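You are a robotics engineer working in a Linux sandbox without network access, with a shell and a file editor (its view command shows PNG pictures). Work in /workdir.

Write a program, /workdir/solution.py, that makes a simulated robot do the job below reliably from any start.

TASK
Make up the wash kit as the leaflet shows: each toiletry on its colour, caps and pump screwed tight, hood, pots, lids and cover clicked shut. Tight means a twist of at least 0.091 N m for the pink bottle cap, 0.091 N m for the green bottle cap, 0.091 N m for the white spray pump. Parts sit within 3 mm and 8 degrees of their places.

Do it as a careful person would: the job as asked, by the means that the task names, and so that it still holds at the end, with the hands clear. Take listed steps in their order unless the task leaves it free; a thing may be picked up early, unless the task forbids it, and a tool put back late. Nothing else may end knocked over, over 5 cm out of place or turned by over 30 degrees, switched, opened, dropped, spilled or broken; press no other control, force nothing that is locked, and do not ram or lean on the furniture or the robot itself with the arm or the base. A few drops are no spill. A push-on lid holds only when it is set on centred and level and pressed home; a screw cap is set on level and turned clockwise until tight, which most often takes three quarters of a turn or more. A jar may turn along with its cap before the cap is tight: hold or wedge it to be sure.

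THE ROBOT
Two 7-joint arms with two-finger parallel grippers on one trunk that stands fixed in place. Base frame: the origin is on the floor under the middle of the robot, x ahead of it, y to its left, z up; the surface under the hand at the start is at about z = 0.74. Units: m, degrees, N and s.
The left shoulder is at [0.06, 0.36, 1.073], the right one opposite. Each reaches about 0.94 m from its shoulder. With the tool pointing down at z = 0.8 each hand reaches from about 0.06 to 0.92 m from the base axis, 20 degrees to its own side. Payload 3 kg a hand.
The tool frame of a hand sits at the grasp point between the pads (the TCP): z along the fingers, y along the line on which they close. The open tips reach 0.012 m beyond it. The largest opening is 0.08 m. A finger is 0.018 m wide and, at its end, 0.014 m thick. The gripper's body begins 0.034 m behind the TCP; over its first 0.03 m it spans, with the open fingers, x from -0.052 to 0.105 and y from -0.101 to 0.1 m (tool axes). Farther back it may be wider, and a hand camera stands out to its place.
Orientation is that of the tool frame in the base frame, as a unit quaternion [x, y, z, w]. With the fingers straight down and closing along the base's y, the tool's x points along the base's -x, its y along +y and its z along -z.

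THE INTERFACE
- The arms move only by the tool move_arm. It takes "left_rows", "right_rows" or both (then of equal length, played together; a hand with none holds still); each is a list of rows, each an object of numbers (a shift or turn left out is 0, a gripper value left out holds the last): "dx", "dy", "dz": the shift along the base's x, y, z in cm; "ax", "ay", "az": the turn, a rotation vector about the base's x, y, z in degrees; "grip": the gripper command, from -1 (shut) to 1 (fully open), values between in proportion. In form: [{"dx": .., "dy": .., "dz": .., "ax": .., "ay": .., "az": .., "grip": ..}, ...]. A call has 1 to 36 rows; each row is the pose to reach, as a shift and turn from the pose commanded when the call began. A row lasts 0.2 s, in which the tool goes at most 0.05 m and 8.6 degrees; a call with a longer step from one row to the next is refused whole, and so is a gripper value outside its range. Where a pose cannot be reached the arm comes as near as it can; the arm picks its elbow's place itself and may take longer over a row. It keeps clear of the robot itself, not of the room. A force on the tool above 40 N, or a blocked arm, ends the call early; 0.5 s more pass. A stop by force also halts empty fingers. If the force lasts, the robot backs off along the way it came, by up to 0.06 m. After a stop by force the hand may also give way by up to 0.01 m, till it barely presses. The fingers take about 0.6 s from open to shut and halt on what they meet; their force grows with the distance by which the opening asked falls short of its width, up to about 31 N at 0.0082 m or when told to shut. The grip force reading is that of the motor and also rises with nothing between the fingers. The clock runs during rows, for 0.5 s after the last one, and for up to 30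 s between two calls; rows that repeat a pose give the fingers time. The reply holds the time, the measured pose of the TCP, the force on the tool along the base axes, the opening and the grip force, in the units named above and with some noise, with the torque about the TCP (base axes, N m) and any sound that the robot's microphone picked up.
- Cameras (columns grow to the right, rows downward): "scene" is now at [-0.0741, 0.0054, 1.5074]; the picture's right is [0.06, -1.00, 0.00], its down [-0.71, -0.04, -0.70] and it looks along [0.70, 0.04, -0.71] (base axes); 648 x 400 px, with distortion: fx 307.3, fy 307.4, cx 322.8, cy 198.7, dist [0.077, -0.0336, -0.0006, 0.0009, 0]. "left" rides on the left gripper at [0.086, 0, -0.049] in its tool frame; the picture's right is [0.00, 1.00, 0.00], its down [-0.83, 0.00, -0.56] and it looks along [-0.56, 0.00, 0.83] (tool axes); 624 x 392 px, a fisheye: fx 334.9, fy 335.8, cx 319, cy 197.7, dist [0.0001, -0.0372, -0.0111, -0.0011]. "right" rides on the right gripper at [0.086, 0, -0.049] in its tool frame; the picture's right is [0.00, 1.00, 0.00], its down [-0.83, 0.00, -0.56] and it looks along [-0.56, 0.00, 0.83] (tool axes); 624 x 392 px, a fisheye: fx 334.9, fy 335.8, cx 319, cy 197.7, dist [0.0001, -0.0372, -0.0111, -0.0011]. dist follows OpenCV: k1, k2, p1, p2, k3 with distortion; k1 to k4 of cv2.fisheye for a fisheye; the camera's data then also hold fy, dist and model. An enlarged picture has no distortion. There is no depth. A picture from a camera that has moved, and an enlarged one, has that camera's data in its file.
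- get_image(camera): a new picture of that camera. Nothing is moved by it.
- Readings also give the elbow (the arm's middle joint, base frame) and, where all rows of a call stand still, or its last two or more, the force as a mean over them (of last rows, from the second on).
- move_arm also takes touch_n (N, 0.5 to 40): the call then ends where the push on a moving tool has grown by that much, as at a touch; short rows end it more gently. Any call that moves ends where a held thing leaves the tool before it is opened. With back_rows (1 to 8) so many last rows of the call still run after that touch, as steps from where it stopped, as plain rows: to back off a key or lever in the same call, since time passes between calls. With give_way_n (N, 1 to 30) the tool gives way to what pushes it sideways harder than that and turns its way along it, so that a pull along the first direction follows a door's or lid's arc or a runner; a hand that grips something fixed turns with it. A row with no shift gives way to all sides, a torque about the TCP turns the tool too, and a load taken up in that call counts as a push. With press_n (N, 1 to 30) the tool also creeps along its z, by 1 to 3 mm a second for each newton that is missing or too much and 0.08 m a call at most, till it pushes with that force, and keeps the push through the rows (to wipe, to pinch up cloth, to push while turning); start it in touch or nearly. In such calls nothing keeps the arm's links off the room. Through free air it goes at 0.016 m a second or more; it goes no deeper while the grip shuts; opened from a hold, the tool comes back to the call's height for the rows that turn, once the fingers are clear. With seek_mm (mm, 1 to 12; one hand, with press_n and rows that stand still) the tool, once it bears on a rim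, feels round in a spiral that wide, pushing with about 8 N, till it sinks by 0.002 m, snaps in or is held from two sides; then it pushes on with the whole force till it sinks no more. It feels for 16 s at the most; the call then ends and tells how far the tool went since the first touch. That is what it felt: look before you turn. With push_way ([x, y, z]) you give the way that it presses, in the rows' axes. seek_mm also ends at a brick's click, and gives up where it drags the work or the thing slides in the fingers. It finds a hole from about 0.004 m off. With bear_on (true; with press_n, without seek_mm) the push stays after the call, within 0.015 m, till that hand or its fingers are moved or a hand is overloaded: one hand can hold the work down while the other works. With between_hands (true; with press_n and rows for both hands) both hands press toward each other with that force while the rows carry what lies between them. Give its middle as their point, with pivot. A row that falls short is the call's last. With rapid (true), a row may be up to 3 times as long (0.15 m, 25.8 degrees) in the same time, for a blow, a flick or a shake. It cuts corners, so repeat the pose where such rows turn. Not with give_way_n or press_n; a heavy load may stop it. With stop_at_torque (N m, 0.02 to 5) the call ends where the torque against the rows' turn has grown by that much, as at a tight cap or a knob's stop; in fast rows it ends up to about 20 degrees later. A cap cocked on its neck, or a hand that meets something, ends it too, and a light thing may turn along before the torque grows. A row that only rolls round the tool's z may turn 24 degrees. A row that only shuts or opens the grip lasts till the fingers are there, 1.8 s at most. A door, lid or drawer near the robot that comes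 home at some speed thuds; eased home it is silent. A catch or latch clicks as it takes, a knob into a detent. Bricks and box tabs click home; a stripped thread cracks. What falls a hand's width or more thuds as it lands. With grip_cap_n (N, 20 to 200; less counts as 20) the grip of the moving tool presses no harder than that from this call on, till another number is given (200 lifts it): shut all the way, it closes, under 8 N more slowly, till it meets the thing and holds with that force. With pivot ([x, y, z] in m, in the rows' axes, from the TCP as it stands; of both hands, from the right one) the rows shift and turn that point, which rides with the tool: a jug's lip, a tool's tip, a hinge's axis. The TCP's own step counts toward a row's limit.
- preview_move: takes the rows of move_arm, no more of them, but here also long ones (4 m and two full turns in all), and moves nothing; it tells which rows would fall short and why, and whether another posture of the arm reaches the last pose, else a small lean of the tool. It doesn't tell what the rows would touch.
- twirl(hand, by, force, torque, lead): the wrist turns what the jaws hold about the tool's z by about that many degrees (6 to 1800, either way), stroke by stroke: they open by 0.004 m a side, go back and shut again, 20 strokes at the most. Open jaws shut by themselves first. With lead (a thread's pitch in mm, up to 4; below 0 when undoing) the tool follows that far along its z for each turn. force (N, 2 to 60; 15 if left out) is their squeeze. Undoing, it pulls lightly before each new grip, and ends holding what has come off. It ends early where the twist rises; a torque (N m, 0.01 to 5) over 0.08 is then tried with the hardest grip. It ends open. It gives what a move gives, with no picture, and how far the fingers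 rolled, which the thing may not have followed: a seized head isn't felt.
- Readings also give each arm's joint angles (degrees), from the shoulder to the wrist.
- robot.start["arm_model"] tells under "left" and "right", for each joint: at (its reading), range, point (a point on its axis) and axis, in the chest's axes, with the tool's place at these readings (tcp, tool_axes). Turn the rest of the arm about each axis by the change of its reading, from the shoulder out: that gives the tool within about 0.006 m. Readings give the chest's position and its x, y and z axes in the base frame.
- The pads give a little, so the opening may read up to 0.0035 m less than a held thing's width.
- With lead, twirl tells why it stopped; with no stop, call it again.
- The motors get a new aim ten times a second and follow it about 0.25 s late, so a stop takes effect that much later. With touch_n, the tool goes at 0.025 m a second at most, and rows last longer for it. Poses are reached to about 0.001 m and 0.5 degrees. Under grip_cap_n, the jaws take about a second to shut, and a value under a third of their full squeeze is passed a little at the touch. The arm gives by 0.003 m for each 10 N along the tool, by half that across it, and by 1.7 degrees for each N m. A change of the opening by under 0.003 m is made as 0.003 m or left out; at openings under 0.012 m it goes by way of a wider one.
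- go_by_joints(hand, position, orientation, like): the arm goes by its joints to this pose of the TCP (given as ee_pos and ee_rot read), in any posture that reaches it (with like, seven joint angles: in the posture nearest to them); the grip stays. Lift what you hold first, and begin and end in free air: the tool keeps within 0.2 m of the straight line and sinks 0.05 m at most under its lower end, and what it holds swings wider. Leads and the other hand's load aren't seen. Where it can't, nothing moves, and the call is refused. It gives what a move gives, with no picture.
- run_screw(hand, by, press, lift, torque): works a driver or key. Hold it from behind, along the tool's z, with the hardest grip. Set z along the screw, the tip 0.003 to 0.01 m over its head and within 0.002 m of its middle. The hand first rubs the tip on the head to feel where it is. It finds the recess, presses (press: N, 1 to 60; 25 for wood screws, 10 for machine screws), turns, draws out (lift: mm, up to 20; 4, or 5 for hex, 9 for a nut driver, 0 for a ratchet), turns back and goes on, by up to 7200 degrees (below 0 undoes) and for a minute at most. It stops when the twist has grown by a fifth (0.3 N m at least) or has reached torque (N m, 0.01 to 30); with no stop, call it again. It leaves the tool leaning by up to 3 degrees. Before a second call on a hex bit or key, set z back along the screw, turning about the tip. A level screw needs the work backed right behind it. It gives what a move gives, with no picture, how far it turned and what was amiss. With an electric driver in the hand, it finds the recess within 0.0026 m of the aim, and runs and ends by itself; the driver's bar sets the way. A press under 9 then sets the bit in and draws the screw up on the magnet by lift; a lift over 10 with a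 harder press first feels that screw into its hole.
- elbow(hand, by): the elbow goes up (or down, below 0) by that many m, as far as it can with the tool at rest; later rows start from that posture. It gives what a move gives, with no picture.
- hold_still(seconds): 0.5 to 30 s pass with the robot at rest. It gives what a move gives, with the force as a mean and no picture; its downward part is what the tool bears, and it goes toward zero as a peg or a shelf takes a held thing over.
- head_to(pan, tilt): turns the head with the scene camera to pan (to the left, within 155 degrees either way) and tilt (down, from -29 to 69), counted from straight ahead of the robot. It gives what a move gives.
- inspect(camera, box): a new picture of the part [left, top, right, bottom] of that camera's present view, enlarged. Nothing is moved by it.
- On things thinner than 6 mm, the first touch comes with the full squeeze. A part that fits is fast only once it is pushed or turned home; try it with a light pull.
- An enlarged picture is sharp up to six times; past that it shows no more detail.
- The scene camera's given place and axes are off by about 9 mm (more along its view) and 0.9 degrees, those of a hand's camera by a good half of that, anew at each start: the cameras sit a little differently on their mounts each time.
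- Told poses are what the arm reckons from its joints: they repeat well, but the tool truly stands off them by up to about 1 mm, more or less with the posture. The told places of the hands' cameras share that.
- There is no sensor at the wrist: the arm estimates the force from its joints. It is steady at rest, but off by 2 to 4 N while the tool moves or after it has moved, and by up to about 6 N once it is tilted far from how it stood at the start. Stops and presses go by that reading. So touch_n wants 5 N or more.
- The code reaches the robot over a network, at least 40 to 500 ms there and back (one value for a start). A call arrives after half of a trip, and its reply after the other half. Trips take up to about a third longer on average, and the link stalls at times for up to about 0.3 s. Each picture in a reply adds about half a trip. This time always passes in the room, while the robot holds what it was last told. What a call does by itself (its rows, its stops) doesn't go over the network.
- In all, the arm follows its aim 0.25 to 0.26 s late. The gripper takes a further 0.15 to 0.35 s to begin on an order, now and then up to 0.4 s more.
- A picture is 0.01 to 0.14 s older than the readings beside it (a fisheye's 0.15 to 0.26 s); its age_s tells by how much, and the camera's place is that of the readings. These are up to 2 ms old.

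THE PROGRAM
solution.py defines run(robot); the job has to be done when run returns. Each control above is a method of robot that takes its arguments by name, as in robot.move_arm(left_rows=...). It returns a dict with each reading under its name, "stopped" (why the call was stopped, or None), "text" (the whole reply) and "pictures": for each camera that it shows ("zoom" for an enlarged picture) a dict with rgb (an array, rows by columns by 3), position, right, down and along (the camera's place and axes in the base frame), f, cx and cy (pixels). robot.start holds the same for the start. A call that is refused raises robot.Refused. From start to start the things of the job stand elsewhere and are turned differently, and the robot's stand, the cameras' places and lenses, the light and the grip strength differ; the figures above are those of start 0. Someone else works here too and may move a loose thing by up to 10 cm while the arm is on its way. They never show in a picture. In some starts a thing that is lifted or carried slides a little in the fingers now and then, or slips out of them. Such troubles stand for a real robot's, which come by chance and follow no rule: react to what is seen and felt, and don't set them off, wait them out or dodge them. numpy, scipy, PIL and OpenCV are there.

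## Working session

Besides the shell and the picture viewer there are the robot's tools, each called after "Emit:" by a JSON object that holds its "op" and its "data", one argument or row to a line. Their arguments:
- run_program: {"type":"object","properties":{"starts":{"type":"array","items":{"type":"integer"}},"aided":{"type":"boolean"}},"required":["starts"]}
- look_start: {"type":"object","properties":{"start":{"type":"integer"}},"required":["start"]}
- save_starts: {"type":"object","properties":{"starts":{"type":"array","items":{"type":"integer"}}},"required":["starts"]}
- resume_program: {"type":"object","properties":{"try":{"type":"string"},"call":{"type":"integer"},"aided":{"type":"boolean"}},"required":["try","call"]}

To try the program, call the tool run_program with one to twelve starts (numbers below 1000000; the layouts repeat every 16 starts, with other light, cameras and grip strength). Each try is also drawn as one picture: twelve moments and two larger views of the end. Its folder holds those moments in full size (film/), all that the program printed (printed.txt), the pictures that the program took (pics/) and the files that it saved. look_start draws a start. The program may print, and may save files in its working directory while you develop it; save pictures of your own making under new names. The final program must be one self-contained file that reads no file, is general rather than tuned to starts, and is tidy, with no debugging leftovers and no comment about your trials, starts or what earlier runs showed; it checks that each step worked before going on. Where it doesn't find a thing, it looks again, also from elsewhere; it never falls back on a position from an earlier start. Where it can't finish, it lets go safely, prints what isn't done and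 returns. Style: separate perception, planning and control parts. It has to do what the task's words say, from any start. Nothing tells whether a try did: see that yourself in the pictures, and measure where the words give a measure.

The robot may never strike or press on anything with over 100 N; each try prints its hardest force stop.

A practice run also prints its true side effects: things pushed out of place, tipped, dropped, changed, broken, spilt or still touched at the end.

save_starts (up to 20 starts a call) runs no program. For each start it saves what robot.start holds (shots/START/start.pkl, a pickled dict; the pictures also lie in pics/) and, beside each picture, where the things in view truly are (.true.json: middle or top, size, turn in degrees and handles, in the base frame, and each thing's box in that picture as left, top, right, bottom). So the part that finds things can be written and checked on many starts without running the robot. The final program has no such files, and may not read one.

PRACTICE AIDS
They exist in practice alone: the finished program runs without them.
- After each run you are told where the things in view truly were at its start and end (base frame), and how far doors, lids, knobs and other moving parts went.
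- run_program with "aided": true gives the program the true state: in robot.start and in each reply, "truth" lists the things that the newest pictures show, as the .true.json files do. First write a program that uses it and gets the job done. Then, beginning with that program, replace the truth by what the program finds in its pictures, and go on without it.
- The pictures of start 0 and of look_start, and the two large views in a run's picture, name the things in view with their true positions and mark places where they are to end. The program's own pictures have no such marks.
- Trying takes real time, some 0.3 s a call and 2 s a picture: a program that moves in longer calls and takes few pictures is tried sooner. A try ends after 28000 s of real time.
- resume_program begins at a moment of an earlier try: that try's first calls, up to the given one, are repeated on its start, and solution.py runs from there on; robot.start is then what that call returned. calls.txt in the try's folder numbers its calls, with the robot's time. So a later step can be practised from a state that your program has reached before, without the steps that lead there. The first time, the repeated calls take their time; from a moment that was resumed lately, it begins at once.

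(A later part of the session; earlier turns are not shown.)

```bash
cd /workdir; cat src/2_perception.py
```

```text
# ======================================================================================
# Perception
# ======================================================================================

TABLE_TINT = np.array([1.05, 1.0, 0.86], np.float32)
HUES = {  # hue, its tolerance, least and greatest saturation
    "pink": (340, 20, 0.22, 1.1), "soap": (0, 26, 0.10, 0.36), "green": (120, 35, 0.22, 1.1),
    "blue": (210, 22, 0.26, 1.1), "navy": (212, 26, 0.16, 1.1), "purple": (275, 30, 0.16, 1.1),
    "orange": (26, 7.5, 0.58, 1.1), "yellow": (47, 8, 0.48, 1.1),
}


def likeness(rgb, colour):
    """0 to 1: how well pixels (balanced, table brightness near 1) show a colour."""
    hsv = cv2.cvtColor(np.ascontiguousarray(rgb, np.float32), cv2.COLOR_RGB2HSV)
    hue, saturation, value = hsv[..., 0], hsv[..., 1], hsv[..., 2]
    if colour == "black":
        return ramp(value, 0.42, 0.30) * ramp(saturation * value, 0.13, 0.08)
    if colour == "white":
        return ramp(saturation, 0.155, 0.115) * ramp(value, 0.5, 0.65)
    if colour == "pale":
        return ramp(saturation, 0.3, 0.1) * ramp(value, 0.35, 0.55)
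    if colour == "paper":
        return ramp(saturation, 0.155, 0.125) * ramp(value, 0.8, 0.9)
    middle, tolerance, least, most = HUES[colour]
    like = (ramp(abs(wrap(hue - middle)), 1.2 * tolerance, 0.8 * tolerance) * ramp(value, 0.04, 0.1)
            * ramp(saturation, 0.85 * least, 1.15 * least) * ramp(saturation, most + 0.05, most - 0.05))
    return np.maximum(like, ramp(value, 0.32, 0.24) * ramp(saturation * value, 0.1, 0.06)) if colour == "navy" else like


def told_pose(picture):
    axes = np.array([picture["right"], picture["down"], picture["along"]]).T
    return make_pose(1000 * np.array(picture["position"]), Rotation.from_matrix(axes).as_matrix())


class Camera:
    """A hand's camera, with what has been learnt of its mount, lens and colour cast."""

    def __init__(self, picture, tool):
        self.lens = picture
        self.told_mount = inverse(tool) @ told_pose(picture)
        self.mount_error, self.focus, self.gain = np.eye(4), 1.0, None

    @property
    def mount(self):
        return self.told_mount @ self.mount_error

    def balance(self, rgb):
        """Learns the colour cast from a picture that is mostly table."""
        pixels = rgb.reshape(-1, 3).astype(np.float32)
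        table = pixels[(pixels.max(axis=1) < 248) & (pixels[:, 1] > 0.7 * np.median(pixels[:, 1]))
                       & (pixels[:, 2] < 0.95 * pixels[:, 1])]
        self.gain = TABLE_TINT / np.median(table / table[:, 1:2], axis=0)

    def box_round(self, tool, points):
        """The part of the fisheye picture that holds the points."""
        local = apply(inverse(tool @ self.mount), points)
        aside = np.hypot(local[:, 0], local[:, 1]) + 1e-9
        angle = np.minimum(np.arctan2(aside, local[:, 2]), 1.0)
        bent = angle * np.polyval(list(self.lens["dist"])[::-1] + [1], angle ** 2)
        pixels = local[:, :2] * (self.lens["f"] * bent / aside)[:, None] + (self.lens["cx"], self.lens["cy"])
        size = np.array(self.lens["rgb"].shape[1::-1])
        low = np.clip(pixels.min(axis=0), 0, size - 60)
        high = np.clip(np.maximum(pixels.max(axis=0), low + 60), 0, size)
        return [int(v) for v in (*low, *high)]


class View:
    """An enlarged picture, which has no distortion."""

    def __init__(self, picture, camera):
        if camera.gain is None:
            camera.balance(picture["rgb"])
        self.picture, self.camera, self.told = picture, camera, told_pose(picture)
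        image = cv2.GaussianBlur(picture["rgb"].astype(np.float32), (0, 0), 0.8) * camera.gain
        self.image = image / np.percentile(image[::4, ::4, 1], 80)
        self.size = np.array(image.shape[1::-1])
        self.centre = np.array([picture["cx"], picture["cy"]])

    @property
    def pose(self):
        return self.told @ self.camera.mount_error

    @property
    def focal(self):
        return self.picture["f"] * self.camera.focus

    def project(self, points):
        local = apply(inverse(self.pose), points)
        return self.centre + self.focal * local[..., :2] / np.maximum(local[..., 2:], 5)

    def depth(self, points):
        return apply(inverse(self.pose), points)[..., 2]

    def scale(self, point):
        """Pixels for each mm at a point."""
        return self.focal / max(self.depth(point), 5)

    def on_level(self, pixel, z):
        eye = self.pose
        ray = eye[:3, :3] @ np.r_[(np.asarray(pixel) - self.centre) / self.focal, 1]
        return eye[:3, 3] + ray * (z - eye[2, 3]) / min(ray[2], -0.05)

    def holds(self, pixels, margin=0):
        return ((pixels >= margin) & (pixels < self.size - margin)).all(axis=-1)

    def sample(self, pixels):
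        pixels = pixels.astype(np.float32)
        return cv2.remap(self.image, pixels[..., 0], pixels[..., 1], cv2.INTER_LINEAR, borderMode=cv2.BORDER_REPLICATE)

    def hidden(self, points, clutter):
        """Which of the points lie behind a cloud of other points."""
        if clutter is None or not len(points):
            return np.zeros(len(points), bool)
        cell = 2.5 * self.scale(points.mean(axis=0))
        nearest = np.full((self.size / cell).astype(int) + 1, 1e4, np.float32)
        pixels, depth = self.project(clutter), self.depth(clutter)
        seen = self.holds(pixels) & (depth > 20)
        np.minimum.at(nearest, tuple((pixels[seen] / cell).astype(int).T), depth[seen])
        nearest = cv2.morphologyEx(nearest, cv2.MORPH_OPEN, np.ones((3, 3)))
        index = (np.clip(self.project(points), 0, self.size - 1) / cell).astype(int)
        return nearest[tuple(index.T)] < self.depth(points) - 4


@dataclass
class Edges:
    """Points on a shape's outline (in its own frame), and where a picture shows them."""
    points: np.ndarray
    normals: np.ndarray
    pixels: np.ndarray
    strength: np.ndarray
    hollow: np.ndarray

    def misfit(self, view, pose):
        """How far, in mm, each point lies outside its edge in the picture."""
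        places = apply(pose, self.points)
        return ((view.project(places) - self.pixels) * self.normals).sum(axis=1) * view.depth(places) / view.focal


@dataclass
class Sighting:
    """support: the share of the expected edges that show; detail: the share that are the rims of hollows and show."""
    pose: np.ndarray
    support: float
    edges: Edges = None
    detail: float = 0.0

    @property
    def merit(self):
        return self.support + 0.5 * self.detail


def outline(view, shape, pose, clutter=None):
    """The points of a shape at which a picture should show edges, their outward normals, and what lies inside."""
    loops = []
    for k, piece in enumerate(shape.pieces + shape.frames):
        corners = piece.reshape(-1, 3)
        hull = cv2.convexHull(view.project(apply(pose, corners)).astype(np.float32), returnPoints=False)
        loops.append((corners[hull[:, 0]], shape.colour if k < len(shape.pieces) else "hollow"))
    hulls = [view.project(apply(pose, loop)).astype(np.float32) for loop, _ in loops[:len(shape.pieces)]]
    points, normals, kinds = [], [], []
    for k, (loop, kind) in enumerate(loops + shape.rims):
        length = np.linalg.norm(loop - np.roll(loop, 1, axis=0), axis=1).sum()
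        local = resample(loop, np.clip(shape.radius / 18, length / 100, length / 16))
        pixels = view.project(apply(pose, local))
        way, area = np.roll(pixels, -1, axis=0) - np.roll(pixels, 1, axis=0), cv2.contourArea(pixels.astype(np.float32), True)
        way *= np.sign(area) / (np.linalg.norm(way, axis=1)[:, None] + 1e-9)
        keep = view.holds(pixels, 4) & (k < len(loops) or area < -0.03 * cv2.arcLength(pixels.astype(np.float32), True) ** 2)
        for m, hull in enumerate(hulls if k < len(loops) else []):
            if m != k:
                keep &= [cv2.pointPolygonTest(hull, tuple(pixel), True) < -1 for pixel in pixels]
        points.append(local[keep])
        normals.append(way[keep, ::-1] * (1, -1))
        kinds += [kind] * keep.sum()
    points, normals, kinds = np.vstack(points), np.vstack(normals), np.array(kinds)
    seen = ~view.hidden(apply(pose, points), clutter)
    return points[seen], normals[seen], kinds[seen]


def edge_scores(view, pixels, normals, kinds, steps):
    """For steps along each normal: how much the picture there looks like the edge that is expected."""
    strips = view.sample(pixels[:, None] + steps[None, :, None] * normals[:, None])
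    slope = gaussian_filter1d(strips, 2, axis=1, order=1) / (uniform_filter1d(strips.max(axis=2), 9, axis=1) + 0.15)[..., None]
    scores = np.linalg.norm(slope, axis=2)
    for kind in set(kinds):
        rows = kinds == kind
        if kind == "hollow":
            scores[rows] *= slope[rows].sum(axis=2) > 0
        else:
            like = uniform_filter1d(likeness(strips[rows], "pale" if kind == "white" else kind), 5, axis=1)
            scores[rows] *= np.roll(like, 6, axis=1) * (1 - 0.7 * np.roll(like, -6, axis=1))
    scores[:, :6] = scores[:, -6:] = 0
    return np.sqrt(scores / (scores + 0.04))


def match_edges(view, shape, pose, span, clutter=None, vote=False):
    """Finds the shape's edges within span mm; with vote, round the common shift that suits most of them."""
    points, normals, kinds = outline(view, shape, pose, clutter)
    if len(points) < 12:
        return None
    pixels = view.project(apply(pose, points))
    reach = max(span * view.scale(apply(pose, shape.middle)), 2.0)
    steps = np.arange(-np.ceil(1.5 * reach) - 4, np.ceil(1.5 * reach) + 4.1, 0.5)
    scores = edge_scores(view, pixels, normals, kinds, steps)
    rows, expected = np.arange(len(points)), np.zeros(len(points))
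    if vote:
        grid = np.linspace(-reach, reach, 21)
        shifts = np.array(list(itertools.product(grid, grid)))
        broad = maximum_filter1d(scores, int(reach / 3) | 1, axis=1)
        columns = np.rint(2 * (shifts @ normals.T - steps[0])).astype(int)
        votes = (broad[rows, columns] ** 2).sum(axis=1) * (1 - 0.05 * (shifts ** 2).sum(axis=1) / reach ** 2)
        expected, reach = normals @ shifts[votes.argmax()], max(reach / 3, 2.0)
    best = (scores * np.exp(-0.5 * ((steps - expected[:, None]) / reach) ** 4)).argmax(axis=1)
    return Edges(points, normals, pixels + steps[best, None] * normals, ramp(scores[rows, best], 0.15, 0.45), kinds == "hollow")


def fit_shape(views, shape, guess, sigma, span, clutter=None, about=None):
    """Refines a pose on the edges in pictures. sigma tells how far it may shift and turn, in the frame given by about."""
    middle = apply(guess, shape.middle)
    about = guess @ upright(*shape.middle) if about is None else about
    sigma = np.array(sigma, float)
    change = np.zeros(6)

    def moved(vector):
        return about @ twist(vector) @ inverse(about) @ guess

    def misfit_at(vector):
        return np.concatenate([edges.misfit(view, moved(vector)) for view, edges in matches])

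    fine = max(0.25, *(1.0 / view.scale(middle) for view in views))
    for k, width in enumerate((span, max(span / 3, 3 * fine), 3 * fine, 2 * fine)):
        matches = [(view, edges) for view in views if (edges := match_edges(view, shape, moved(change), width, clutter, vote=k == 0))]
        if not matches:
            return Sighting(guess, 0.0)
        strength = np.concatenate([edges.strength for _, edges in matches])
        for softness in (1.0, 0.5, 0.3, 0.3):
            misfit = misfit_at(change)
            slopes = np.stack([(misfit_at(change + 0.01 * e) - misfit) / 0.01 for e in np.eye(6)], axis=1)
            weights = strength / (1 + (misfit / (softness * width)) ** 2) ** 2 * 12 * len(matches) / len(misfit) / (0.4 * fine) ** 2
            normal = slopes.T @ (slopes * weights[:, None]) + np.diag(sigma ** -2)
            change -= np.linalg.solve(normal, slopes.T @ (weights * misfit) + change / sigma ** 2)
    shown = strength * (abs(misfit_at(change)) < 1.6 * fine)
    hollow = np.concatenate([edges.hollow for _, edges in matches])
    return Sighting(moved(change), float(shown.mean()), matches[0][1], float(np.mean(shown * hollow)))


def standing(shape, shift=10.0, height=0.3):
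    """The sigma of a thing that stands on a known level. A divider may lean in its slot."""
    return shift, shift, height, 3.0 if shape in DIVIDERS else 0.05, 0.05, 10.0 if shape.period else 0.01


def silhouette(view, shape, pose, shrink):
    """A template that rewards the shape's colour inside its outline and punishes it round about."""
    hulls = [cv2.convexHull(view.project(apply(pose, piece.reshape(-1, 3))).astype(np.float32))[:, 0] * shrink
             for piece in shape.pieces]
    corner = np.floor(np.vstack(hulls).min(axis=0)) - 5
    inside = np.zeros((np.vstack(hulls).max(axis=0) - corner + 6).astype(int)[::-1], np.uint8)
    for hull in hulls:
        cv2.fillConvexPoly(inside, np.rint(16 * (hull - corner)).astype(np.int32), 1, shift=4)
    border = cv2.dilate(inside, np.ones((9, 9))) - cv2.dilate(inside, np.ones((3, 3)))
    return (inside / inside.sum() - border / border.sum()).astype(np.float32), corner


def rough_places(view, shape, level, yaws, rest=np.eye(4)):
    """Poses, best first, at which a shape that stands, or lies as rest tells, covers a patch of its colour."""
    mask = likeness(view.image, shape.colour)
    _, _, stats, centres = cv2.connectedComponentsWithStats((mask > 0.5).astype(np.uint8))
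    found = []
    for (left, top, width, height, area), centre in zip(stats[1:], centres[1:]):
        middle = view.on_level(centre, level + apply(rest, shape.middle)[2])
        extent = shape.radius * view.scale(middle)
        if area < max(12, 0.03 * extent ** 2) or view.depth(middle) > 900:
            continue
        shrink = min(1.0, max(24 / extent, 1.0 / view.scale(middle)))
        small = cv2.resize(mask, None, fx=shrink, fy=shrink, interpolation=cv2.INTER_AREA)
        options = []
        for yaw in yaws:
            pose = upright(*middle[:2], level, yaw) @ rest
            for _ in range(2):
                template, corner = silhouette(view, shape, pose, shrink)
                rim = np.array(template.shape[::-1])
                if rim.max() > 700:
                    break
                padded = cv2.copyMakeBorder(small, rim[1], rim[1], rim[0], rim[0], cv2.BORDER_CONSTANT)
                low = (np.array([left, top]) * shrink).astype(int)
                high = (np.array([left + width, top + height]) * shrink).astype(int) + 2 * rim
                response = cv2.matchTemplate(padded[low[1]:high[1], low[0]:high[0]], template, cv2.TM_CCORR)
                _, score, _, at = cv2.minMaxLoc(response)
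                anchor = apply(pose, shape.middle)
                place = view.on_level(view.project(anchor) + (low + at - rim - corner) / shrink, anchor[2])
                pose = upright(*(place - anchor)[:2]) @ pose
                if np.linalg.norm(place - anchor) < 0.3 * shape.radius:
                    options.append((score, pose))
                    break
        found += sorted(options, key=lambda option: -option[0])[:1]
    return [pose for score, pose in sorted(found, key=lambda option: -option[0]) if score > 0.3]


def detect(view, shape, level, clutter=None, most=4):
    """Sightings of a standing shape anywhere in a picture, best first."""
    yaws = np.arange(0, shape.period, 270 / shape.radius) - 90 - shape.period / 2 if shape.period else [-90]
    sightings = []
    for pose in rough_places(view, shape, level, yaws)[:most]:
        if view.holds(view.project(apply(pose, shape.corners))).mean() > 0.7:
            sightings.append(fit_shape([view], shape, pose, standing(shape), 4, clutter))
    return sorted(sightings, key=lambda sighting: -sighting.support)


def candidates(views, shape, level):
    """Distinct poses on the table, best first, at which any of the views shows a standing shape."""
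    places = []
    for sighting in sorted((s for view in views for s in detect(view, shape, level)), key=lambda s: -s.support):
        if sighting.support > 0.5 and 480 < sighting.pose[0, 3] < 1020 and all(distance(sighting.pose, p) > 5 for p in places):
            places.append(righted(sighting.pose))
    return places


def board_candidates(views, slots, level, yaws=()):
    """Poses of a board at which one of the parts in its slots is where a view shows such a part."""
    seen = {SHAPES[name]: level + slot[2, 3] for name, slot in slots.items()}
    seen = {shape: candidates(views, shape, height)[:5] for shape, height in seen.items()}
    pairs = [(slot, pose, SHAPES[name].period) for name, slot in slots.items() for pose in seen[SHAPES[name]]]
    boards = []
    for slot, pose, period in pairs:
        turns = [yaw_of(pose), yaw_of(pose) + period] if period else [
            bearing_of(other - pose) - bearing_of(other_slot - slot) for other_slot, other, _ in pairs
            if other_slot is not slot and abs(offset(other, pose) - offset(other_slot, slot)) < 5] + list(yaws)
        for board in (upright(*pose[:3, 3], yaw) @ inverse(slot) for yaw in turns):
            if all(distance(board, known) > 5 or abs(wrap(yaw_of(board) - yaw_of(known))) > 5 for known in boards):
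                boards.append(board)
    return boards


def detect_case(view, level, slack=0.3, filled=()):
    """The case, found by the pattern of its coloured dots, or of the parts in the cells that are filled."""
    dots = {}
    for colour in CELLS:
        _, _, stats, centres = cv2.connectedComponentsWithStats((likeness(view.image, colour) > 0.5).astype(np.uint8))
        places = [view.on_level(centre, level + FLOOR) for centre in centres[1:]]
        dots[colour] = [place[:2] for place, area in zip(places, stats[1:, 4]) if 200 < area / view.scale(place) ** 2 < 1200]
        if colour in filled:
            dots[colour] = [sighting.pose[:2, 3] for sighting in detect(view, SHAPES[IN_CELLS[colour]], level + FLOOR, most=2)]
    best, best_score = None, 2.7 if filled else 3.0
    for first, second in itertools.combinations(CELLS, 2):
        for a, b in itertools.product(dots[first], dots[second]):
            u, v = b - a, np.subtract(CELLS[second], CELLS[first])
            yaw = np.degrees(np.arctan2(u[1], u[0]) - np.arctan2(v[1], v[0]))
            pose = upright(*(a + b) / 2, level, yaw) @ upright(*-np.add(CELLS[first], CELLS[second]) / 2)
            score = sum(max([ramp(np.linalg.norm(apply(pose, (*cell, 0))[:2] - dot), 15, 3) for dot in dots[colour]] + [0])
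                        for colour, cell in CELLS.items())
            if score > best_score:
                best, best_score = pose, score
    if best is None:
        return None
    walls = apply(best, CASE.points)
    sigma = (10, 10, slack, 0.1 * slack, 0.1 * slack, 5)
    rough = fit_shape([view], CASE, best, sigma, 8, walls)
    return fit_shape([view], CASE, rough.pose, sigma, 2, apply(rough.pose, CASE.points))


def calibrate(camera, sightings, level, slack):
    """Adjusts a camera's mount and focus so that its views of the case agree. Returns the case's pose and the rest error."""
    first = sightings[0][1].pose

    def misfits(values):
        camera.mount_error, camera.focus = twist(values[:6]), 1 + values[6] / 100
        case = upright(values[7], values[8], level + slack * values[9], values[10])
        return np.concatenate([s.edges.misfit(view, case) * s.edges.strength for view, s in sightings] + [values[[6, 9]]])

    values = np.r_[np.zeros(7), first[:2, 3], 0, yaw_of(first)]
    for softness in (3.0, 0.5, 0.2):
        values = least_squares(misfits, values, loss="soft_l1", f_scale=softness).x
    error = float(np.median(abs(misfits(values))))
    return upright(values[7], values[8], level + slack * values[9], values[10]), error


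def showing(views, shape, pose, clutter, share=0.75):
    """The views that have most of a shape in plain sight."""
    corners = apply(pose, shape.corners)
    return [view for view in views if (view.holds(view.project(corners)) & ~view.hidden(corners, clutter)).mean() > share]


def confirm(views, shape, pose, clutter):
    """A pose as all the views that show it agree on it, and how well they bear it out."""
    sightings = [fit_shape([view], shape, pose, standing(shape, 2), 3, clutter) for view in showing(views, shape, pose, clutter)]
    if not sightings:
        return Sighting(pose, 0.0)
    best, count = max(sightings, key=lambda sighting: sighting.support), len(sightings)
    return Sighting(best.pose, (sum(s.support for s in sightings) + 0.3) / (count + 0.5), detail=sum(s.detail for s in sightings) / count)


def detect_fallen(views, shape, level, clutter, guesses):
    """Sightings, each in two views or more, of a shape that may lie in any way and on anything."""
    def fit(among, pose, span):
        own_axis = 8.0 if shape.period else 0.01
        return fit_shape(among, whole, pose, (12, 12, 12, 10, 10, own_axis), span, clutter)

    whole, seeds = uncovered(shape), []
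    for view, tilt in itertools.product(views, (0, *FALLS[shape].tilts)):
        yaws = np.arange(0, 360 if tilt % 180 else shape.period or 1, 400 / whole.radius)
        for pose in rough_places(view, whole, level, yaws, resting(whole, turn("x", tilt)))[:3]:
            flip = upright(*apply(pose, whole.middle), 180) @ upright(*-apply(pose, whole.middle))
            seeds += [fit([view], way, 4) for way in (pose, flip @ pose)[:1 + bool(tilt % 180)]]
    sightings = []
    for pose in guesses + [seed.pose for seed in sorted(seeds, key=lambda seed: -seed.merit)[:14] if seed.support > 0.45]:
        among = showing(views, whole, pose, clutter, 0.55)
        if len(among) > 1:
            sighting = fit(among, fit(among, pose, 8).pose, 2)
            sightings.append(replace(sighting, support=(len(among) * sighting.support + 0.3) / (len(among) + 0.5)))
    return [s for s in sightings if -3 < apply(s.pose, shape.points)[:, 2].min() - level < 100]


def leaflet_points(views, level):
    """Points on the leaflet, which leans back behind the work: a large patch of paper white with a straight foot."""
    feet = {}
    for view in views:
        _, labels, stats, _ = cv2.connectedComponentsWithStats((likeness(view.image, "paper")[::4, ::4] > 0.5).astype(np.uint8))
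        for label in np.flatnonzero(stats[1:, 4] > 250) + 1:
            places = np.array([view.on_level(4 * pixel[::-1], level) for pixel in np.argwhere(labels == label)])
            if places[:, 0].min() > 800:
                for x, y, _ in places:
                    feet[round(y / 10)] = min(feet.get(round(y / 10), x), x)
    feet = np.array([(x, 10 * k, level) for k, x in feet.items() if x < 1080]).reshape(-1, 3)
    lines = [abs(feet[:, 0] - x - slope * feet[:, 1]) < 6 for x in range(850, 1080, 2) for slope in np.arange(-0.4, 0.4, 0.02)]
    return (feet[max(lines, key=np.sum), None] + np.linspace(0, 1, 25)[:, None] * LEAFLET_SLOPE).reshape(-1, 3)


def label_yaw(view, pose, clutter):
    """The yaw of a bottle, from the edges of its label; None if neither shows."""
    angles = np.arange(0, 360, 2.0)
    around = np.c_[np.cos(np.radians(angles)), np.sin(np.radians(angles)), 0 * angles]
    foot = pose[:3, 3]
    points = foot + 20 * around[None] + np.arange(26, 50, 2)[:, None, None] * (0, 0, 1)
    toward = view.pose[:3, 3] - foot
    facing = around[:, :2] @ toward[:2] / np.linalg.norm(toward[:2]) > 0.4
    free = facing & ~view.hidden(points.reshape(-1, 3), clutter).reshape(points.shape[:2]) & view.holds(view.project(points))
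    saturation = cv2.cvtColor(view.sample(view.project(points)), cv2.COLOR_RGB2HSV)[..., 1]
    seen = free.sum(axis=0) >= 4
    white = ramp((ramp(saturation, 0.3, 0.2) * free).sum(axis=0) / np.maximum(free.sum(axis=0), 1), 0.15, 0.45)
    if not 4 < white[seen].sum() < seen.sum() - 3:
        return None
    errors = [abs((abs(wrap(angles - centre)) < 52) - white)[seen].sum() for centre in np.arange(360)]
    return wrap(np.argmin(gaussian_filter1d(errors, 1.5, mode="wrap")) + 90.0)
```

```bash
cd /workdir; sed -n 1,290p src/3_planning.py
```

```text
# ======================================================================================
# Planning
# ======================================================================================

DOWN = np.diag([-1.0, 1.0, -1.0])
TIP, FINGER_HALF = 13.0, 9.0
CAMERA_PLACE, CAMERA_SLANT = np.array([86.0, 0.0, -49.0]), 34.06
UPPER_ARM, FOREARM, WRIST_OFFSET, HAND_LENGTH = 326.6, 392.8, 88.0, 207.0
BODY = np.array([  # boxes in the tool's frame, for y > 0: x from, to; y from, to; z from, to
    (-19, 19, -102, 102, -48, -34), (-24, 24, -102, 102, -66, -48), (-32, 32, -102, 102, -126, -66),
    (-53, -24, -21, 21, -77, -39), (72, 110, -15, 15, -86, -46), (24, 91, -7, 7, -104, -68),
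    (-48, 48, -48, 48, -280, -100)], float)
FINGER = np.array([(-9, 9, 0, 14, -7, 8), (-10.5, 10.5, 0, 20, -16, -7), (-10.5, 10.5, 0, 26.5, -35, -16)], float)
BODY_POINTS = surface([block(z0, z1, (x1 - x0) / 2, y1, ((x0 + x1) / 2, 0)) for x0, x1, _, y1, z0, z1 in BODY], 10)


def attitude(heading, pitch=0.0):
    """The tool's axes. At heading 0 the camera is on the robot's side; pitch turns the fingers away from it."""
    return turn("ZY", (heading, -pitch)) @ DOWN


def heading_of(tool):
    return yaw_of(tool[:3, :3] @ DOWN)


def hand_boxes(opening):
    return np.vstack([BODY, FINGER + np.array([0, 0, 1, 1, 0, 0]) * opening / 2])


def finger_points(opening, step=1.5):
    boxes = FINGER + np.array([0, 0, 1, 1, 0, 0]) * opening / 2
    points = surface([block(z0, z1 + (TIP - z1) * (z1 > 0), x1, (y1 - y0) / 2, (0, (y0 + y1) / 2)) for _, x1, y0, y1, z0, z1 in boxes], step)
    return np.vstack([points, points * (1, -1, 1)])


def box_gaps(points, boxes):
    """The distance of each point to the nearest box; below 0 inside one."""
    gaps = np.maximum(boxes[:, 0::2] - points[:, None], points[:, None] - boxes[:, 1::2])
    return (np.linalg.norm(np.maximum(gaps, 0), axis=2) + np.minimum(gaps.max(axis=2), 0)).min(axis=1)


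class Reach:
    """What an arm can do, with its elbow up."""

    def __init__(self, sign):
        self.sign, self.shoulder = sign, np.array([60.0, 360.0 * sign, 1073.0])

    def bearing(self, place):
        return np.degrees(np.arctan2(*(place - self.shoulder)[1::-1]))

    def posture(self, tool):
        """How far the wrist is from the shoulder, its roll from mid-range, and its bend."""
        axis = tool[:3, 2]
        hinge = tool[:3, 3] - HAND_LENGTH * axis - self.shoulder
        across = np.r_[hinge[:2], 0] / np.linalg.norm(hinge[:2])
        for _ in range(5):
            wrist = hinge - WRIST_OFFSET * across
            span, level = np.linalg.norm(wrist), np.linalg.norm(wrist[:2])
            corner = np.arccos(min(1.0, (span ** 2 + FOREARM ** 2 - UPPER_ARM ** 2) / (2 * span * FOREARM)))
            slope = np.arctan2(wrist[2], level) - corner - np.radians(12)
            forearm = np.r_[np.cos(slope) * wrist[:2] / level, np.sin(slope)]
            aside = forearm - (forearm @ axis) * axis
            across = across + 2 * aside / np.linalg.norm(aside)
            across = across - (across @ axis) * axis
            across /= np.linalg.norm(across)
        roll = np.degrees(np.arctan2(across @ tool[:3, 1], -across @ tool[:3, 0]))
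        return span, wrap(roll - 45 * self.sign), np.degrees(np.arcsin(np.linalg.norm(aside)))

    def cost(self, tool):
        span, roll, bend = self.posture(tool)
        if span > 714 or abs(roll) > 150 or bend < 9:
            return np.inf
        return 3 * ramp(span, 680, 714) ** 2 + 3 * ramp(abs(roll), 100, 150) ** 2 + 3 * ramp(bend, 25, 9) ** 2

    def unwound(self, tool):
        """The tool's heading, counted the way that the wrist turns to get there, and its lean about x and y."""
        near = self.bearing(tool[:3, 3]) - self.posture(tool)[1] - 45 * self.sign
        lean = np.array([tool[1, 2], -tool[0, 2]]) / np.sinc(np.arccos(min(1, -tool[2, 2])) / np.pi)
        return np.r_[near + wrap(heading_of(tool) - near), np.degrees(lean)]

    def between(self, start, end, fractions):
        first, last = self.unwound(start), self.unwound(end)
        steps = [(start[:3, 3] + f * (end - start)[:3, 3], first + f * (last - first)) for f in fractions]
        return [twist((*place, *lean, 0)) @ make_pose(rotation=attitude(heading)) for place, (heading, *lean) in steps]

    def sweep(self, start, end):
        """The length of a move, and the angle that it turns."""
        turned = self.unwound(end) - self.unwound(start)
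        return distance(start, end), abs(turned[0]) + np.linalg.norm(turned[1:])

    def paced(self, line, speed):
        """Poses, one for each row, that go along a line of poses and ease in and out."""
        rows = np.cumsum([0] + [max(length / speed * 5, angle / 7.5) + 1e-6 for length, angle in map(self.sweep, line, line[1:])])
        count = int(np.ceil(rows[-1] + 1.05)) if rows[-1] > 0.002 else 0
        pace = np.minimum(np.minimum(np.arange(1, count + 1), np.arange(count, 0, -1)), 2.0)
        at = np.interp(np.cumsum(pace) / max(pace.sum(), 1) * rows[-1], rows, np.arange(len(line)))
        return [self.between(line[k], line[k + 1], [f - k])[0] for k, f in zip(np.minimum(at, len(line) - 2).astype(int), at)]


class Obstacles:
    """Points on things, and the table."""

    def __init__(self, points, table):
        self.points, self.table = points, table

    def near(self, place, radius):
        return Obstacles(self.points[np.linalg.norm(self.points[:, :2] - place[:2], axis=1) < radius], self.table)

    def gap(self, frame, boxes, enough=30.0):
        """How far boxes in a frame (mirrored in its y) are from the nearest thing."""
        up = frame[2, :3] * (1, -np.sign(frame[2, 1]), 1)
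        lowest = frame[2, 3] + np.minimum(boxes[:, 0::2] * up, boxes[:, 1::2] * up).sum(axis=1).min()
        local = apply(inverse(frame), self.points[self.points[:, 2] > lowest - enough])
        local[:, 1] = abs(local[:, 1])
        local = local[((local > boxes[:, 0::2].min(axis=0) - enough) & (local < boxes[:, 1::2].max(axis=0) + enough)).all(axis=1)]
        return min(box_gaps(local, boxes).min(initial=enough), lowest - self.table)

    def hand_gap(self, tool, opening, lifts=(0,), enough=8.0):
        """The least room round the hand as it comes straight down to a pose."""
        boxes, least = hand_boxes(opening), enough
        for lift in lifts:
            least = min(least, self.gap(raised(tool, lift), boxes, enough))
            if least < 0:
                break
        return least

    def relief(self, margin):
        """A function that tells how high things stand within a margin of places, (x, y)."""
        def cells(places):
            return tuple(np.clip((places[..., k] - low) / 4, 0, 399).astype(int) for k, low in enumerate((0, -800)))

        heights = np.full((400, 400), self.table, np.float32)
        np.maximum.at(heights, cells(self.points), self.points[:, 2])
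        heights = cv2.dilate(heights, cv2.getStructuringElement(cv2.MORPH_ELLIPSE, (margin // 2 + 1,) * 2))
        return lambda places: heights[cells(places)]

    def shade(self, eye, points):
        """The share of the points that cannot be seen from a place."""
        rays = points - eye
        lengths = np.linalg.norm(rays, axis=1)
        along = (self.points - eye) @ (rays / lengths[:, None]).T
        aside = ((self.points - eye) ** 2).sum(axis=1)[:, None] - along ** 2
        return ((aside < 9) & (along > 0) & (along < lengths - 5)).any(axis=0).mean()


def cheapest(options, cost, most=1):
    """The best of (least cost, option) pairs by a further cost, which is worked out only where it can matter."""
    best = []
    for least, option in sorted(options, key=lambda pair: pair[0]):
        if least == np.inf or len(best) >= most and least >= best[most - 1][0]:
            break
        best = sorted(best + [(least + cost(option), option)], key=lambda pair: pair[0])
    return [pair for pair in best[:most] if pair[0] < np.inf]


def room_cost(gap, wanted=6.0, least=0.5):
    return 12 * ramp(gap, wanted, 0) ** 2 if gap >= least else np.inf


def viewpoint(target, heading, slant, span):
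    """The tool's pose at which its camera looks at a point, slant degrees off the vertical."""
    axes = attitude(heading, slant - CAMERA_SLANT)
    along = np.array([-np.sin(np.radians(CAMERA_SLANT)), 0, np.cos(np.radians(CAMERA_SLANT))])
    return make_pose(target - axes @ (span * along + CAMERA_PLACE), axes)


def plan_look(reach, obstacles, points, heading, slant, span, screens=None, wanted=None):
    """A free pose, near the one asked for, that faces the points and sees the wanted ones past the screens."""
    target, wanted = (points.min(axis=0) + points.max(axis=0)) / 2, points if wanted is None else wanted
    obstacles, screens = obstacles.near(target, span + 250), (screens or obstacles).near(target, span)
    options = []
    for swing, lean, farther in itertools.product(range(-180, 180, 20), (0, -12, 10, 22), (0, 35, 80)):
        tool = viewpoint(target, heading + swing, slant + lean, span + farther)
        options.append((abs(swing) / 40 + abs(lean) / 12 + farther / 50 + reach.cost(tool), tool))

    def cost(tool):
        return (room_cost(obstacles.hand_gap(tool, 80, enough=18), 18, 10)
                + 8 * screens.shade(apply(tool, CAMERA_PLACE), wanted[::max(1, len(wanted) // 16)]))

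    best = cheapest(options, cost)
    if not best:
        raise Trouble("there is no place to look from")
    return best[0][1]


def plan_way(reach, obstacles, start, end, opening, margin=12.0):
    """Up, across and down with an empty hand. One that goes far stays above anything that may stand on the table."""
    def clear(tool):
        return obstacles.hand_gap(tool, opening, enough=margin) >= margin

    length, angle = reach.sweep(start, end)
    if offset(start, end) > 150:
        obstacles = Obstacles(obstacles.points, obstacles.table + TUBE.height)
    fractions = np.linspace(0, 1, int(max(length / 20, angle / 10)) + 2)
    low = min(start[2, 3], end[2, 3])
    for height in np.arange(low, low + 330, 10):
        corners = [raised(pose, max(height - pose[2, 3], 0)) for pose in (start, end)]
        if all(map(clear, corners)) and all(map(clear, reach.between(*corners, fractions))):
            return corners + [end]
    raise Trouble("there is no free way")


SWERVES = [np.zeros(2)] + [far * turn("z", angle)[:2, 0] for far in (110, 230) for angle in range(0, 360, 45)]


def plan_carry(reach, obstacles, start, end, opening, load):
    """Up, along a curve and down with a load, given as points in the tool's frame. The curve keeps it low
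    and over the bare table as far as it can."""
    def profile(places):
        steps = np.linalg.norm(np.gradient(places, axis=0), axis=1)
        needed = (near(places[:, None] + swept[..., :2]) + 9 - swept[..., 2]).max(axis=1)
        needed[[0, -1]] = np.maximum(needed[[0, -1]], (start[2, 3], end[2, 3]))
        heights = (needed - 1.5 * abs(steps.cumsum() - steps.cumsum()[:, None])).max(axis=1)
        lengths = np.maximum(np.hypot(steps, np.gradient(heights)), 3 * angle / len(places))
        lengths[[0, -1]] += 0.4 * (heights[[0, -1]] - (start[2, 3], end[2, 3]))
        risks = (0.25 + ramp(heights + underside[:, 2] - obstacles.table, 10, 80) + 3 * ramp(places[:, 0], 570, 520)
                 + 1.2 * (around(places + underside[:, :2]) > obstacles.table + 5))
        return lengths @ risks if steps.max() < 16 else np.inf, np.c_[places, heights]

    def tools(line):
        return [make_pose(place, axes) for place, axes in zip(line, rotations)]

    length, angle = reach.sweep(start, end)
    along = np.linspace(0, 1, int(min(8 + length / 5 + angle / 5, 90)))[:, None]
    rotations = np.array([tool[:3, :3] for tool in reach.between(start, end, along[:, 0])])
    swept = np.vstack([BODY_POINTS, finger_points(opening, 7), load[::4]]).astype(np.float32) @ rotations.transpose(0, 2, 1).astype(np.float32)
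    underside = np.c_[rotations[:, :2] @ load.mean(axis=0), (rotations[:, 2] @ load.T).min(axis=1)]
    near, around = obstacles.relief(16), obstacles.relief(36)
    straight = start[:2, 3] + along * (end - start)[:2, 3]
    curves = [straight + 3 * along * (1 - along) * ((1 - along) * first + along * last) for first in SWERVES for last in SWERVES]
    _, line = cheapest([profile(curve.astype(np.float32)) for curve in curves],
                       lambda line: 10 * np.minimum([reach.cost(tool) for tool in tools(line)[::4]], 50).sum())[0]
    return tools(line)[0], tools(line), end


@dataclass
class Hold:
    """A way to take a thing. spots: where the fingertips come down to, in its own frame; turns: headings
    of the hand in that frame; drop: how far above its seat it has to be let go for the fingers to fit."""
    width: float
    spots: tuple
    turns: tuple = (0,)
    pitches: tuple = (0,)
    drop: float = 0.0
    play: float = 14.0
    squeeze: float = 5.5
    release: float = 7.0
    risk: float = 0.0


ANY_TURN = tuple(range(0, 360, 15))
LEANS = (0, 15, -15, 25, -25, 35, -35, 45, -45)
WALL_HOLDS = [Hold(3, ((0, -53.5, 16), (-54, -53.5, 16), (54, -53.5, 16)), (0, 180), (0, 15, -15), play=16),
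              Hold(3, ((-80.5, -27, 16), (80.5, -27, 16), (-80.5, 27, 16), (80.5, 27, 16)), (90, 270), (0, 15, -15), play=16)]
RACK_HOLDS = [Hold(4, ((0, 0, 8),), (0, 180), (0, 15, -15))]
HOLDS = {
    **{SHAPES[f"{colour} bottle"]: [Hold(20, ((0, 0, 63.5),), ANY_TURN, (0, 15, -15, 25, -25))] for colour in ("pink", "green", "blue")},
    **{SHAPES[f"{colour} cap"]: [Hold(27.4, ((0, 0, 6),), squeeze=10)] for colour in ("pink", "green")},
    SHAPES["hood"]: [Hold(23.6, ((0, 0, 7),))],
    SHAPES["orange pot"]: [Hold(43, ((0, 0, 15),), pitches=LEANS, drop=6, squeeze=4)],
    SHAPES["purple pot"]: [Hold(43, ((0, 0, 9),), pitches=LEANS, squeeze=4)],
    SHAPES["pot lid"]: [Hold(43.4, ((0, 0, 2.5),), pitches=LEANS)],
    NOZZLE: [Hold(20, ((0, 0, 7),)), Hold(20, ((0, 0, 6.5),), pitches=LEANS[1:7], risk=5)],
    PUMP: [Hold(27.4, ((0, 0, 56),), squeeze=10)],
    HOLDER: [Hold(40.6, ((0, 0, 10),), pitches=LEANS, drop=11)],
    SOAP: [Hold(32.8, ((0, 0, 12.5),), pitches=LEANS, drop=6.5)]
    + [Hold(32.8, ((-side * back, 0, z),), pitches=(side * lean,), drop=19 - z)
       for side in (1, -1) for lean, back, z in ((15, 16, 9), (25, 16, 7), (35, 14, 7))],
    SOAP_LID: [Hold(45.5, ((-side * back, 0, 7.3),), pitches=(side * 15, side * 22), drop=5, squeeze=3, release=0, risk=1.5 * (back - 19))
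               for side in (1, -1) for back in (19, 20.5, 22, 23.5, 25)],
    TUBE: [Hold(2.5, ((0, 0, 83),), (0, 180), (0, 15, -15), play=20)],
    COVER: [Hold(14.5, ((0, 0, 100.5),), play=20, squeeze=10), Hold(58, ((0, 0, 100.5),), (90,), LEANS[1:], squeeze=10)],
    LONG_DIVIDER: [Hold(4, ((0, 0, 8), (14, 0, 8), (-14, 0, 8)), pitches=(0, 15, -15))],
    SHORT_DIVIDER: [Hold(4, ((-15, 0, 8), (15, 0, 8), (-30, 0, 8), (30, 0, 8)), pitches=(0, 15, -15))],
}
TABLE_HOLDS = {  # what may stand far off can also be taken across its corners
    SOAP: [Hold(32.8, ((0, 0, 8),), pitches=LEANS)],
    SOAP_LID: [Hold(46.2, ((0, 0, 6),), pitches=LEANS), Hold(57, ((0, 0, 6),), (45,), LEANS, risk=3)],
    COVER: HOLDS[COVER] + [Hold(59, ((0, 0, 100.5),), (77, 90, 103), LEANS + (55, -55), squeeze=10, risk=3)],
}
APPROACH = (0, 12, 25, 40, 60, 85)
PAD_SPOTS = ((0, 3), (0, 8), (5, 8), (-5, 8))  # x and z in the tool's frame
ROOM_FOR_SOAP_LID = upright(-3.2, 3.2)  # the pots wait there, off the middle of their cell


@dataclass
class Transfer:
    """grasp: the tool in the thing's frame; spins: the turns about its axis that are applied at its source and goal."""
    hold: Hold
    grasp: np.ndarray
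```

```bash
cd /workdir; sed -n 291,540p src/3_planning.py
```

```text
    spins: tuple


def table_holds(shape):
    """The holds by which a thing is moved about on the open table."""
    return TABLE_HOLDS.get(shape) or [replace(hold, drop=0, pitches=LEANS) for hold in HOLDS[shape]]


def fingertips_at(point, heading, pitch):
    """The tool's pose at which the lowest edge of the fingers is at a point."""
    axes = attitude(heading, pitch)
    corner = axes @ (FINGER_HALF * np.sign(pitch), 0, TIP)
    contact = axes @ (0.7 * FINGER_HALF * np.clip(pitch / 25, -1, 1), 0, TIP)
    return make_pose(point - np.r_[contact[:2], corner[2]], axes)


def best_spin(reach, obstacles, pose, period, grasp, opening, like=None):
    """Of the turns that leave a thing looking the same, the one at which a grasp is easiest, after its cost.
    like: a pose of the tool from which it should not have to turn far."""
    def tool(spin):
        return pose @ upright(yaw=spin) @ grasp

    def turning(spin):
        return abs(wrap(heading_of(tool(spin)) - reach.bearing(pose[:3, 3]))) / 200 if like is None else reach.sweep(like, tool(spin))[1] / 90

    options = [(reach.cost(tool(spin)) + turning(spin), spin) for spin in range(0, 360, period or 15)]
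    best = cheapest(options, lambda spin: room_cost(obstacles.hand_gap(tool(spin), opening, APPROACH)))
    return best[0] if best else (np.inf, 0)


def plan_transfers(reach, obstacles, source, goal, period, holds, most):
    """Ways to take a thing from one pose to another, each after its cost, best first."""
    options = [(abs(pitch) / 15 + hold.drop / 5 + hold.risk + k / 2, Transfer(hold, fingertips_at(np.array(spot), heading, pitch), ()))
               for hold in holds for k, spot in enumerate(hold.spots) for heading in hold.turns for pitch in hold.pitches]
    at_source, at_goal = obstacles.near(source[:3, 3], 330), obstacles.near(goal[:3, 3], 330)

    def cost(way):
        put = best_spin(reach, at_goal, raised(goal, way.hold.drop), period, way.grasp, way.hold.width + way.hold.release)
        if put[0] == np.inf:
            return np.inf
        take = best_spin(reach, at_source, source, period, way.grasp, way.hold.width + way.hold.play, goal @ upright(yaw=put[1]) @ way.grasp)
        way.spins = take[1], put[1]
        return take[0] + put[0] + (period > 0 and take[1] != put[1])

    return cheapest(options, cost, most)


def fallen_grasps(reach, obstacles, shape, pose):
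    """Ways, each after its cost, to take a fallen thing with the fingers closing level and square to its axis."""
    sides = [side for side in range(0, 360, shape.period or 30) if abs((pose @ upright(yaw=side))[2, 1]) < 0.3]
    sides = sides if shape is not TUBE else [90, 270]
    for side, (height, width), pitch, (x, z) in itertools.product(sides, FALLS[shape].waists, range(0, 360, 8), PAD_SPOTS):
        grasp = upright(z=height, yaw=side) @ make_pose(rotation=attitude(0, pitch)) @ upright(-x, 0, -z)
        tool = pose @ grasp
        if tool[2, 2] < -0.4 and box_gaps(apply(inverse(grasp), shape.points[::5]), BODY).min() > 1.5:
            for play in (14, 6):
                cost = reach.cost(tool) + (abs(x) + z) / 6 + (14 - play) / 3
                if cost < np.inf and (gap := obstacles.hand_gap(tool, width + play, APPROACH)) > 0.8:
                    yield cost + room_cost(gap, 4) / 3, side, Transfer(Hold(width, (), play=play, squeeze=4.5), grasp, (0, 0))
                    break


def plan_righting(reach, obstacles, shape, pose, spots):
    """Ways to turn a fallen thing onto its foot at one of some spots, or onto its side if it is upside down:
    (transfer, the pose in which it is let go), best first. The hand turns about the line on which its fingers close."""
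    def cost(option):
        way, lean, spot = option["way"], option["lean"], option["spot"]
        room, option["spin"] = best_spin(reach, obstacles, spot, 0, lean @ way.grasp, way.hold.width + way.hold.release, pose @ way.grasp)
        return room

    fall, floor, options = FALLS[shape], Obstacles(np.zeros((0, 3)), 0), []
    obstacles = obstacles.near(pose[:3, 3], 600)
    tilts, slack = ((0,), fall.steady) if tilt_of(pose) < 125 else ((fall.tilts[0], -fall.tilts[0]), 16)
    for least, side, way in fallen_grasps(reach, obstacles.near(pose[:3, 3], 330), shape, pose):
        for tilt, left in itertools.product(tilts, (0, 0.5, -0.5, 1, -1) if slack else (0,)):
            lean = resting(shape, turn("zy", (-side, tilt + left * slack)))
            drop = max(0, 1.5 - floor.hand_gap(lean @ way.grasp, 0))
            if drop < 4 and (lean @ way.grasp)[2, 2] < -0.3:
                options += [(least + 3 * abs(left) + drop + k, dict(way=way, lean=raised(lean, drop), spot=spot)) for k, spot in enumerate(spots)]
    best = cheapest(sorted(options, key=lambda option: option[0])[:400], cost, 8)
    return [(o["way"], o["spot"] @ upright(yaw=o["spin"]) @ o["lean"]) for _, o in best]


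def way_in(shape, goal, entry):
    """The poses through which a thing goes down to a seat. A divider enters one end first, and is leaned on that end."""
    if shape not in DIVIDERS:
        return [raised(goal, entry + 3)]
    steps = ((-1.7, -5, -16), (-1.7, 5, -6), (0.7, 5.5, -5), (1, 6.5, 6.5), (0.3, 9, 9))
    return [goal @ twist((shift, 0, entry - (first + last) / 2, 0, np.degrees((first - last) / 2 / shape.box[0, 1]), 0))
            for shift, first, last in steps]


def plan_push(reach, obstacles, top, opening):
    """The tool's poses, best first, at which its fingertips bear on a point."""
    options = []
    for heading, pitch in itertools.product(range(0, 360, 15), (0, 15, -15, 25, -25, 35, -35, 45, -45)):
        axes = attitude(heading, pitch)
        tool = make_pose(top - axes @ (FINGER_HALF * np.sign(pitch), 0, TIP), axes)
        options.append((reach.cost(tool) + abs(pitch) / 15 + abs(wrap(heading - reach.bearing(top))) / 200, tool))
    obstacles = obstacles.near(top, 330)
    return [tool for _, tool in cheapest(options, lambda tool: room_cost(obstacles.hand_gap(tool, opening, (-3, 12, 25, 40, 60))), 8)]


BEARINGS = np.array([np.cos(np.radians(np.arange(0, 360, 2))), np.sin(np.radians(np.arange(0, 360, 2)))])
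TABLE_TOP = (rectangle(0, 200, 590, (730, 0))[:, :2] @ BEARINGS).max(axis=0)
HAND_ROOM = 100.0


def footprint(shape, *poses):
    """How far a thing, swept through poses, reaches along each bearing."""
    return np.max([(apply(pose, shape.points)[:, :2] @ BEARINGS).max(axis=0) for pose in poses], axis=0)


def floor_gap(first, second):
    """The distance between footprints; below 0 where they overlap."""
    return (-first - np.roll(second, BEARINGS.shape[1] // 2, axis=-1)).max(axis=-1)


def free_spots(reach, shape, pose, footprints):
    """Poses on the table at which a thing stands clear of all others; those that are near and roomy come first."""
    grid = np.array(list(itertools.product(range(550, 860, 10), reach.sign * np.arange(-160, 560, 10))), float)
    shifts, stretch = grid - pose[:2, 3], np.maximum(np.linalg.norm(grid - reach.shoulder[:2], axis=1) - 700, 0)
    prints = footprint(shape, pose) + shifts @ BEARINGS
    gaps = np.min([floor_gap(prints, other) for other in footprints], axis=0) * ((prints - TABLE_TOP).max(axis=1) < 0)
    costs = np.linalg.norm(shifts, axis=1) - 3 * np.minimum(gaps, 80) + 4 * stretch
    return [upright(*shifts[k]) @ pose for k in np.argsort(costs) if gaps[k] > 12 and stretch[k] < 90]


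def rack_goal(reach, rack, leaflet):
    """Where the rack has to be drawn for the long divider, its farthest, to be in reach and clear of the leaflet."""
    for pull in range(0, 150, 5):
        goal = rack @ upright(y=-pull)
        tool = goal @ fingertips_at(apply(BOARDS["rack"]["long divider"], (0, 0, 8)), 0, 0)
        if reach.posture(tool)[0] < 706 and leaflet.hand_gap(tool, 20) > 7:
            break
    return goal


def case_goal(reaches, case, fixed, loose, reserved):
    """A pose near the case's own at which both hands reach all of it, with few things in the way."""
    def strain(pose):
        spans = [reach.posture(fingertips_at(apply(pose, (*CELLS[cell], 70)), 0, 0))[0]
                 for reach, cell in zip(reaches, ("blue", "pink"))]
        return sum(12 * ramp(span, 675, 715) ** 2 + 100 * (span > 708) for span in spans) + (wrap(yaw_of(pose) + 90) / 15) ** 2

    def hindrance(pose):
        swept = footprint(CASE, case, pose)
        if min(floor_gap(footprint(CASE, pose), other) for other in fixed + [reserved]) < 12:
            return np.inf
        return (sum(np.inf for other in fixed if floor_gap(swept, other) < 3)
                + sum(2 for other in loose if floor_gap(swept, other) < 8))

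    options = [(strain(case) - 2, case)]
    for x, y, yaw in itertools.product(range(630, 720, 10), range(-45, 46, 15), range(-104, -75, 7)):
        pose = upright(x, y, case[2, 3], yaw)
        options.append((strain(pose) + offset(pose, case) / 60 + abs(wrap(yaw - yaw_of(case))) / 40, pose))
    best = cheapest(options, hindrance)
    return best[0][1] if best else case


FALLEN = "fallen"  # the base of a part that lies anyhow


class World:
    """Where the things are, and which sits on which."""

    def __init__(self):
        self.poses, self.bases, self.scenery = {}, {}, np.zeros((0, 3))

    def is_packed(self, name):
        return name in FITTINGS and self.bases.get(name) == FITTINGS[name].base

    def has_fallen(self, name):
        return self.bases.get(name) == FALLEN

    def loose(self):
        """The parts that stand on the table by themselves."""
        return [name for name in FITTINGS if not self.bases.get(name)]

    def foot(self, name):
        """The lowest part of the stack that a part belongs to."""
        return self.foot(self.bases[name]) if self.bases.get(name) in FITTINGS else name

    def riders(self, name):
        return [rider for part, base in self.bases.items() if base == name for rider in (part, *self.riders(part))]

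    def stack(self, name):
        return [self.foot(name), *self.riders(self.foot(name))]

    def put(self, name, pose):
        """Moves a thing, with all that is fixed to it or sits on it. The soap does not turn its holder with it."""
        if name == "soap" and self.is_packed(name):
            pose = upright(*pose[:3, 3], yaw_of(self.poses[name]))
        change = pose @ inverse(self.poses.setdefault(name, pose))
        for part in self.stack(name):
            self.poses[part] = righted(change @ self.poses[part])

    def height(self, name):
        """How far above the table a thing stands."""
        if self.is_packed(name):
            return self.height(self.bases[name]) + FITTINGS[name].seat[2, 3]
        return BOARDS[self.bases[name]][name][2, 3] if self.bases.get(name) in BOARDS else 0.0

    def standing(self, name, table):
        pose = self.poses[name]
        return upright(*pose[:2, 3], table + self.height(name), yaw_of(pose))

    def seat(self, name):
        """Where a part belongs, as its base stands now."""
        base = FITTINGS[name].base
        yaw = yaw_of(self.poses[base if SHAPES[base].period else "case"])
        if base != "case" and SHAPES[base].period:
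            yaw = yaw_of(self.poses["case"]) + wrap(yaw - yaw_of(self.poses["case"]), SHAPES[base].period)
        return upright(*self.poses[base][:3, 3], yaw) @ FITTINGS[name].seat

    def aim(self, name):
        """Where a part is let down. The soap lid has to pass its cell's rim too, so it goes halfway to that cell's middle."""
        seat = self.seat(name)
        if name != "soap lid":
            return seat
        cell = self.seat("soap holder")
        return upright(*(seat + cell)[:2, 3] / 2, seat[2, 3], yaw_of(seat + cell))

    def place_of(self, name, pose, table):
        """The pose and base that go with a part that is seen after a fall."""
        fitting, level = FITTINGS[name], tilt_of(pose) < 12
        if level and (fitting.base == "case" or self.is_packed(fitting.base)):
            seat, period = self.seat(name), SHAPES[name].period
            askew = wrap(yaw_of(pose) - yaw_of(seat), period) if period and name != "tube" else 0
            if offset(pose, seat) < 6 and abs(askew) < 12 and pose[2, 3] - seat[2, 3] < fitting.rest + 6:
                return (righted(pose) if fitting.base == "case" and not fitting.rest else seat), fitting.base
        if tilt_of(pose) < 6 and pose[2, 3] - table < 2.5:
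            return righted(pose, SHAPES[name].middle[2]), None
        return pose, FALLEN

    def is_taken(self, place, *without):
        """Whether a place lies within a part."""
        return any(box_gaps(apply(inverse(self.poses[name]), place[None]), SHAPES[name].box)[0] < 0
                   for name in FITTINGS if name in self.poses and name not in without)

    def cloud(self, *without):
        return np.vstack([self.scenery] + [apply(pose, SHAPES[name].points) for name, pose in self.poses.items() if name not in without])

    def footprints(self, *without):
        return {name: footprint(SHAPES[name], pose) for name, pose in self.poses.items() if name not in without}
```

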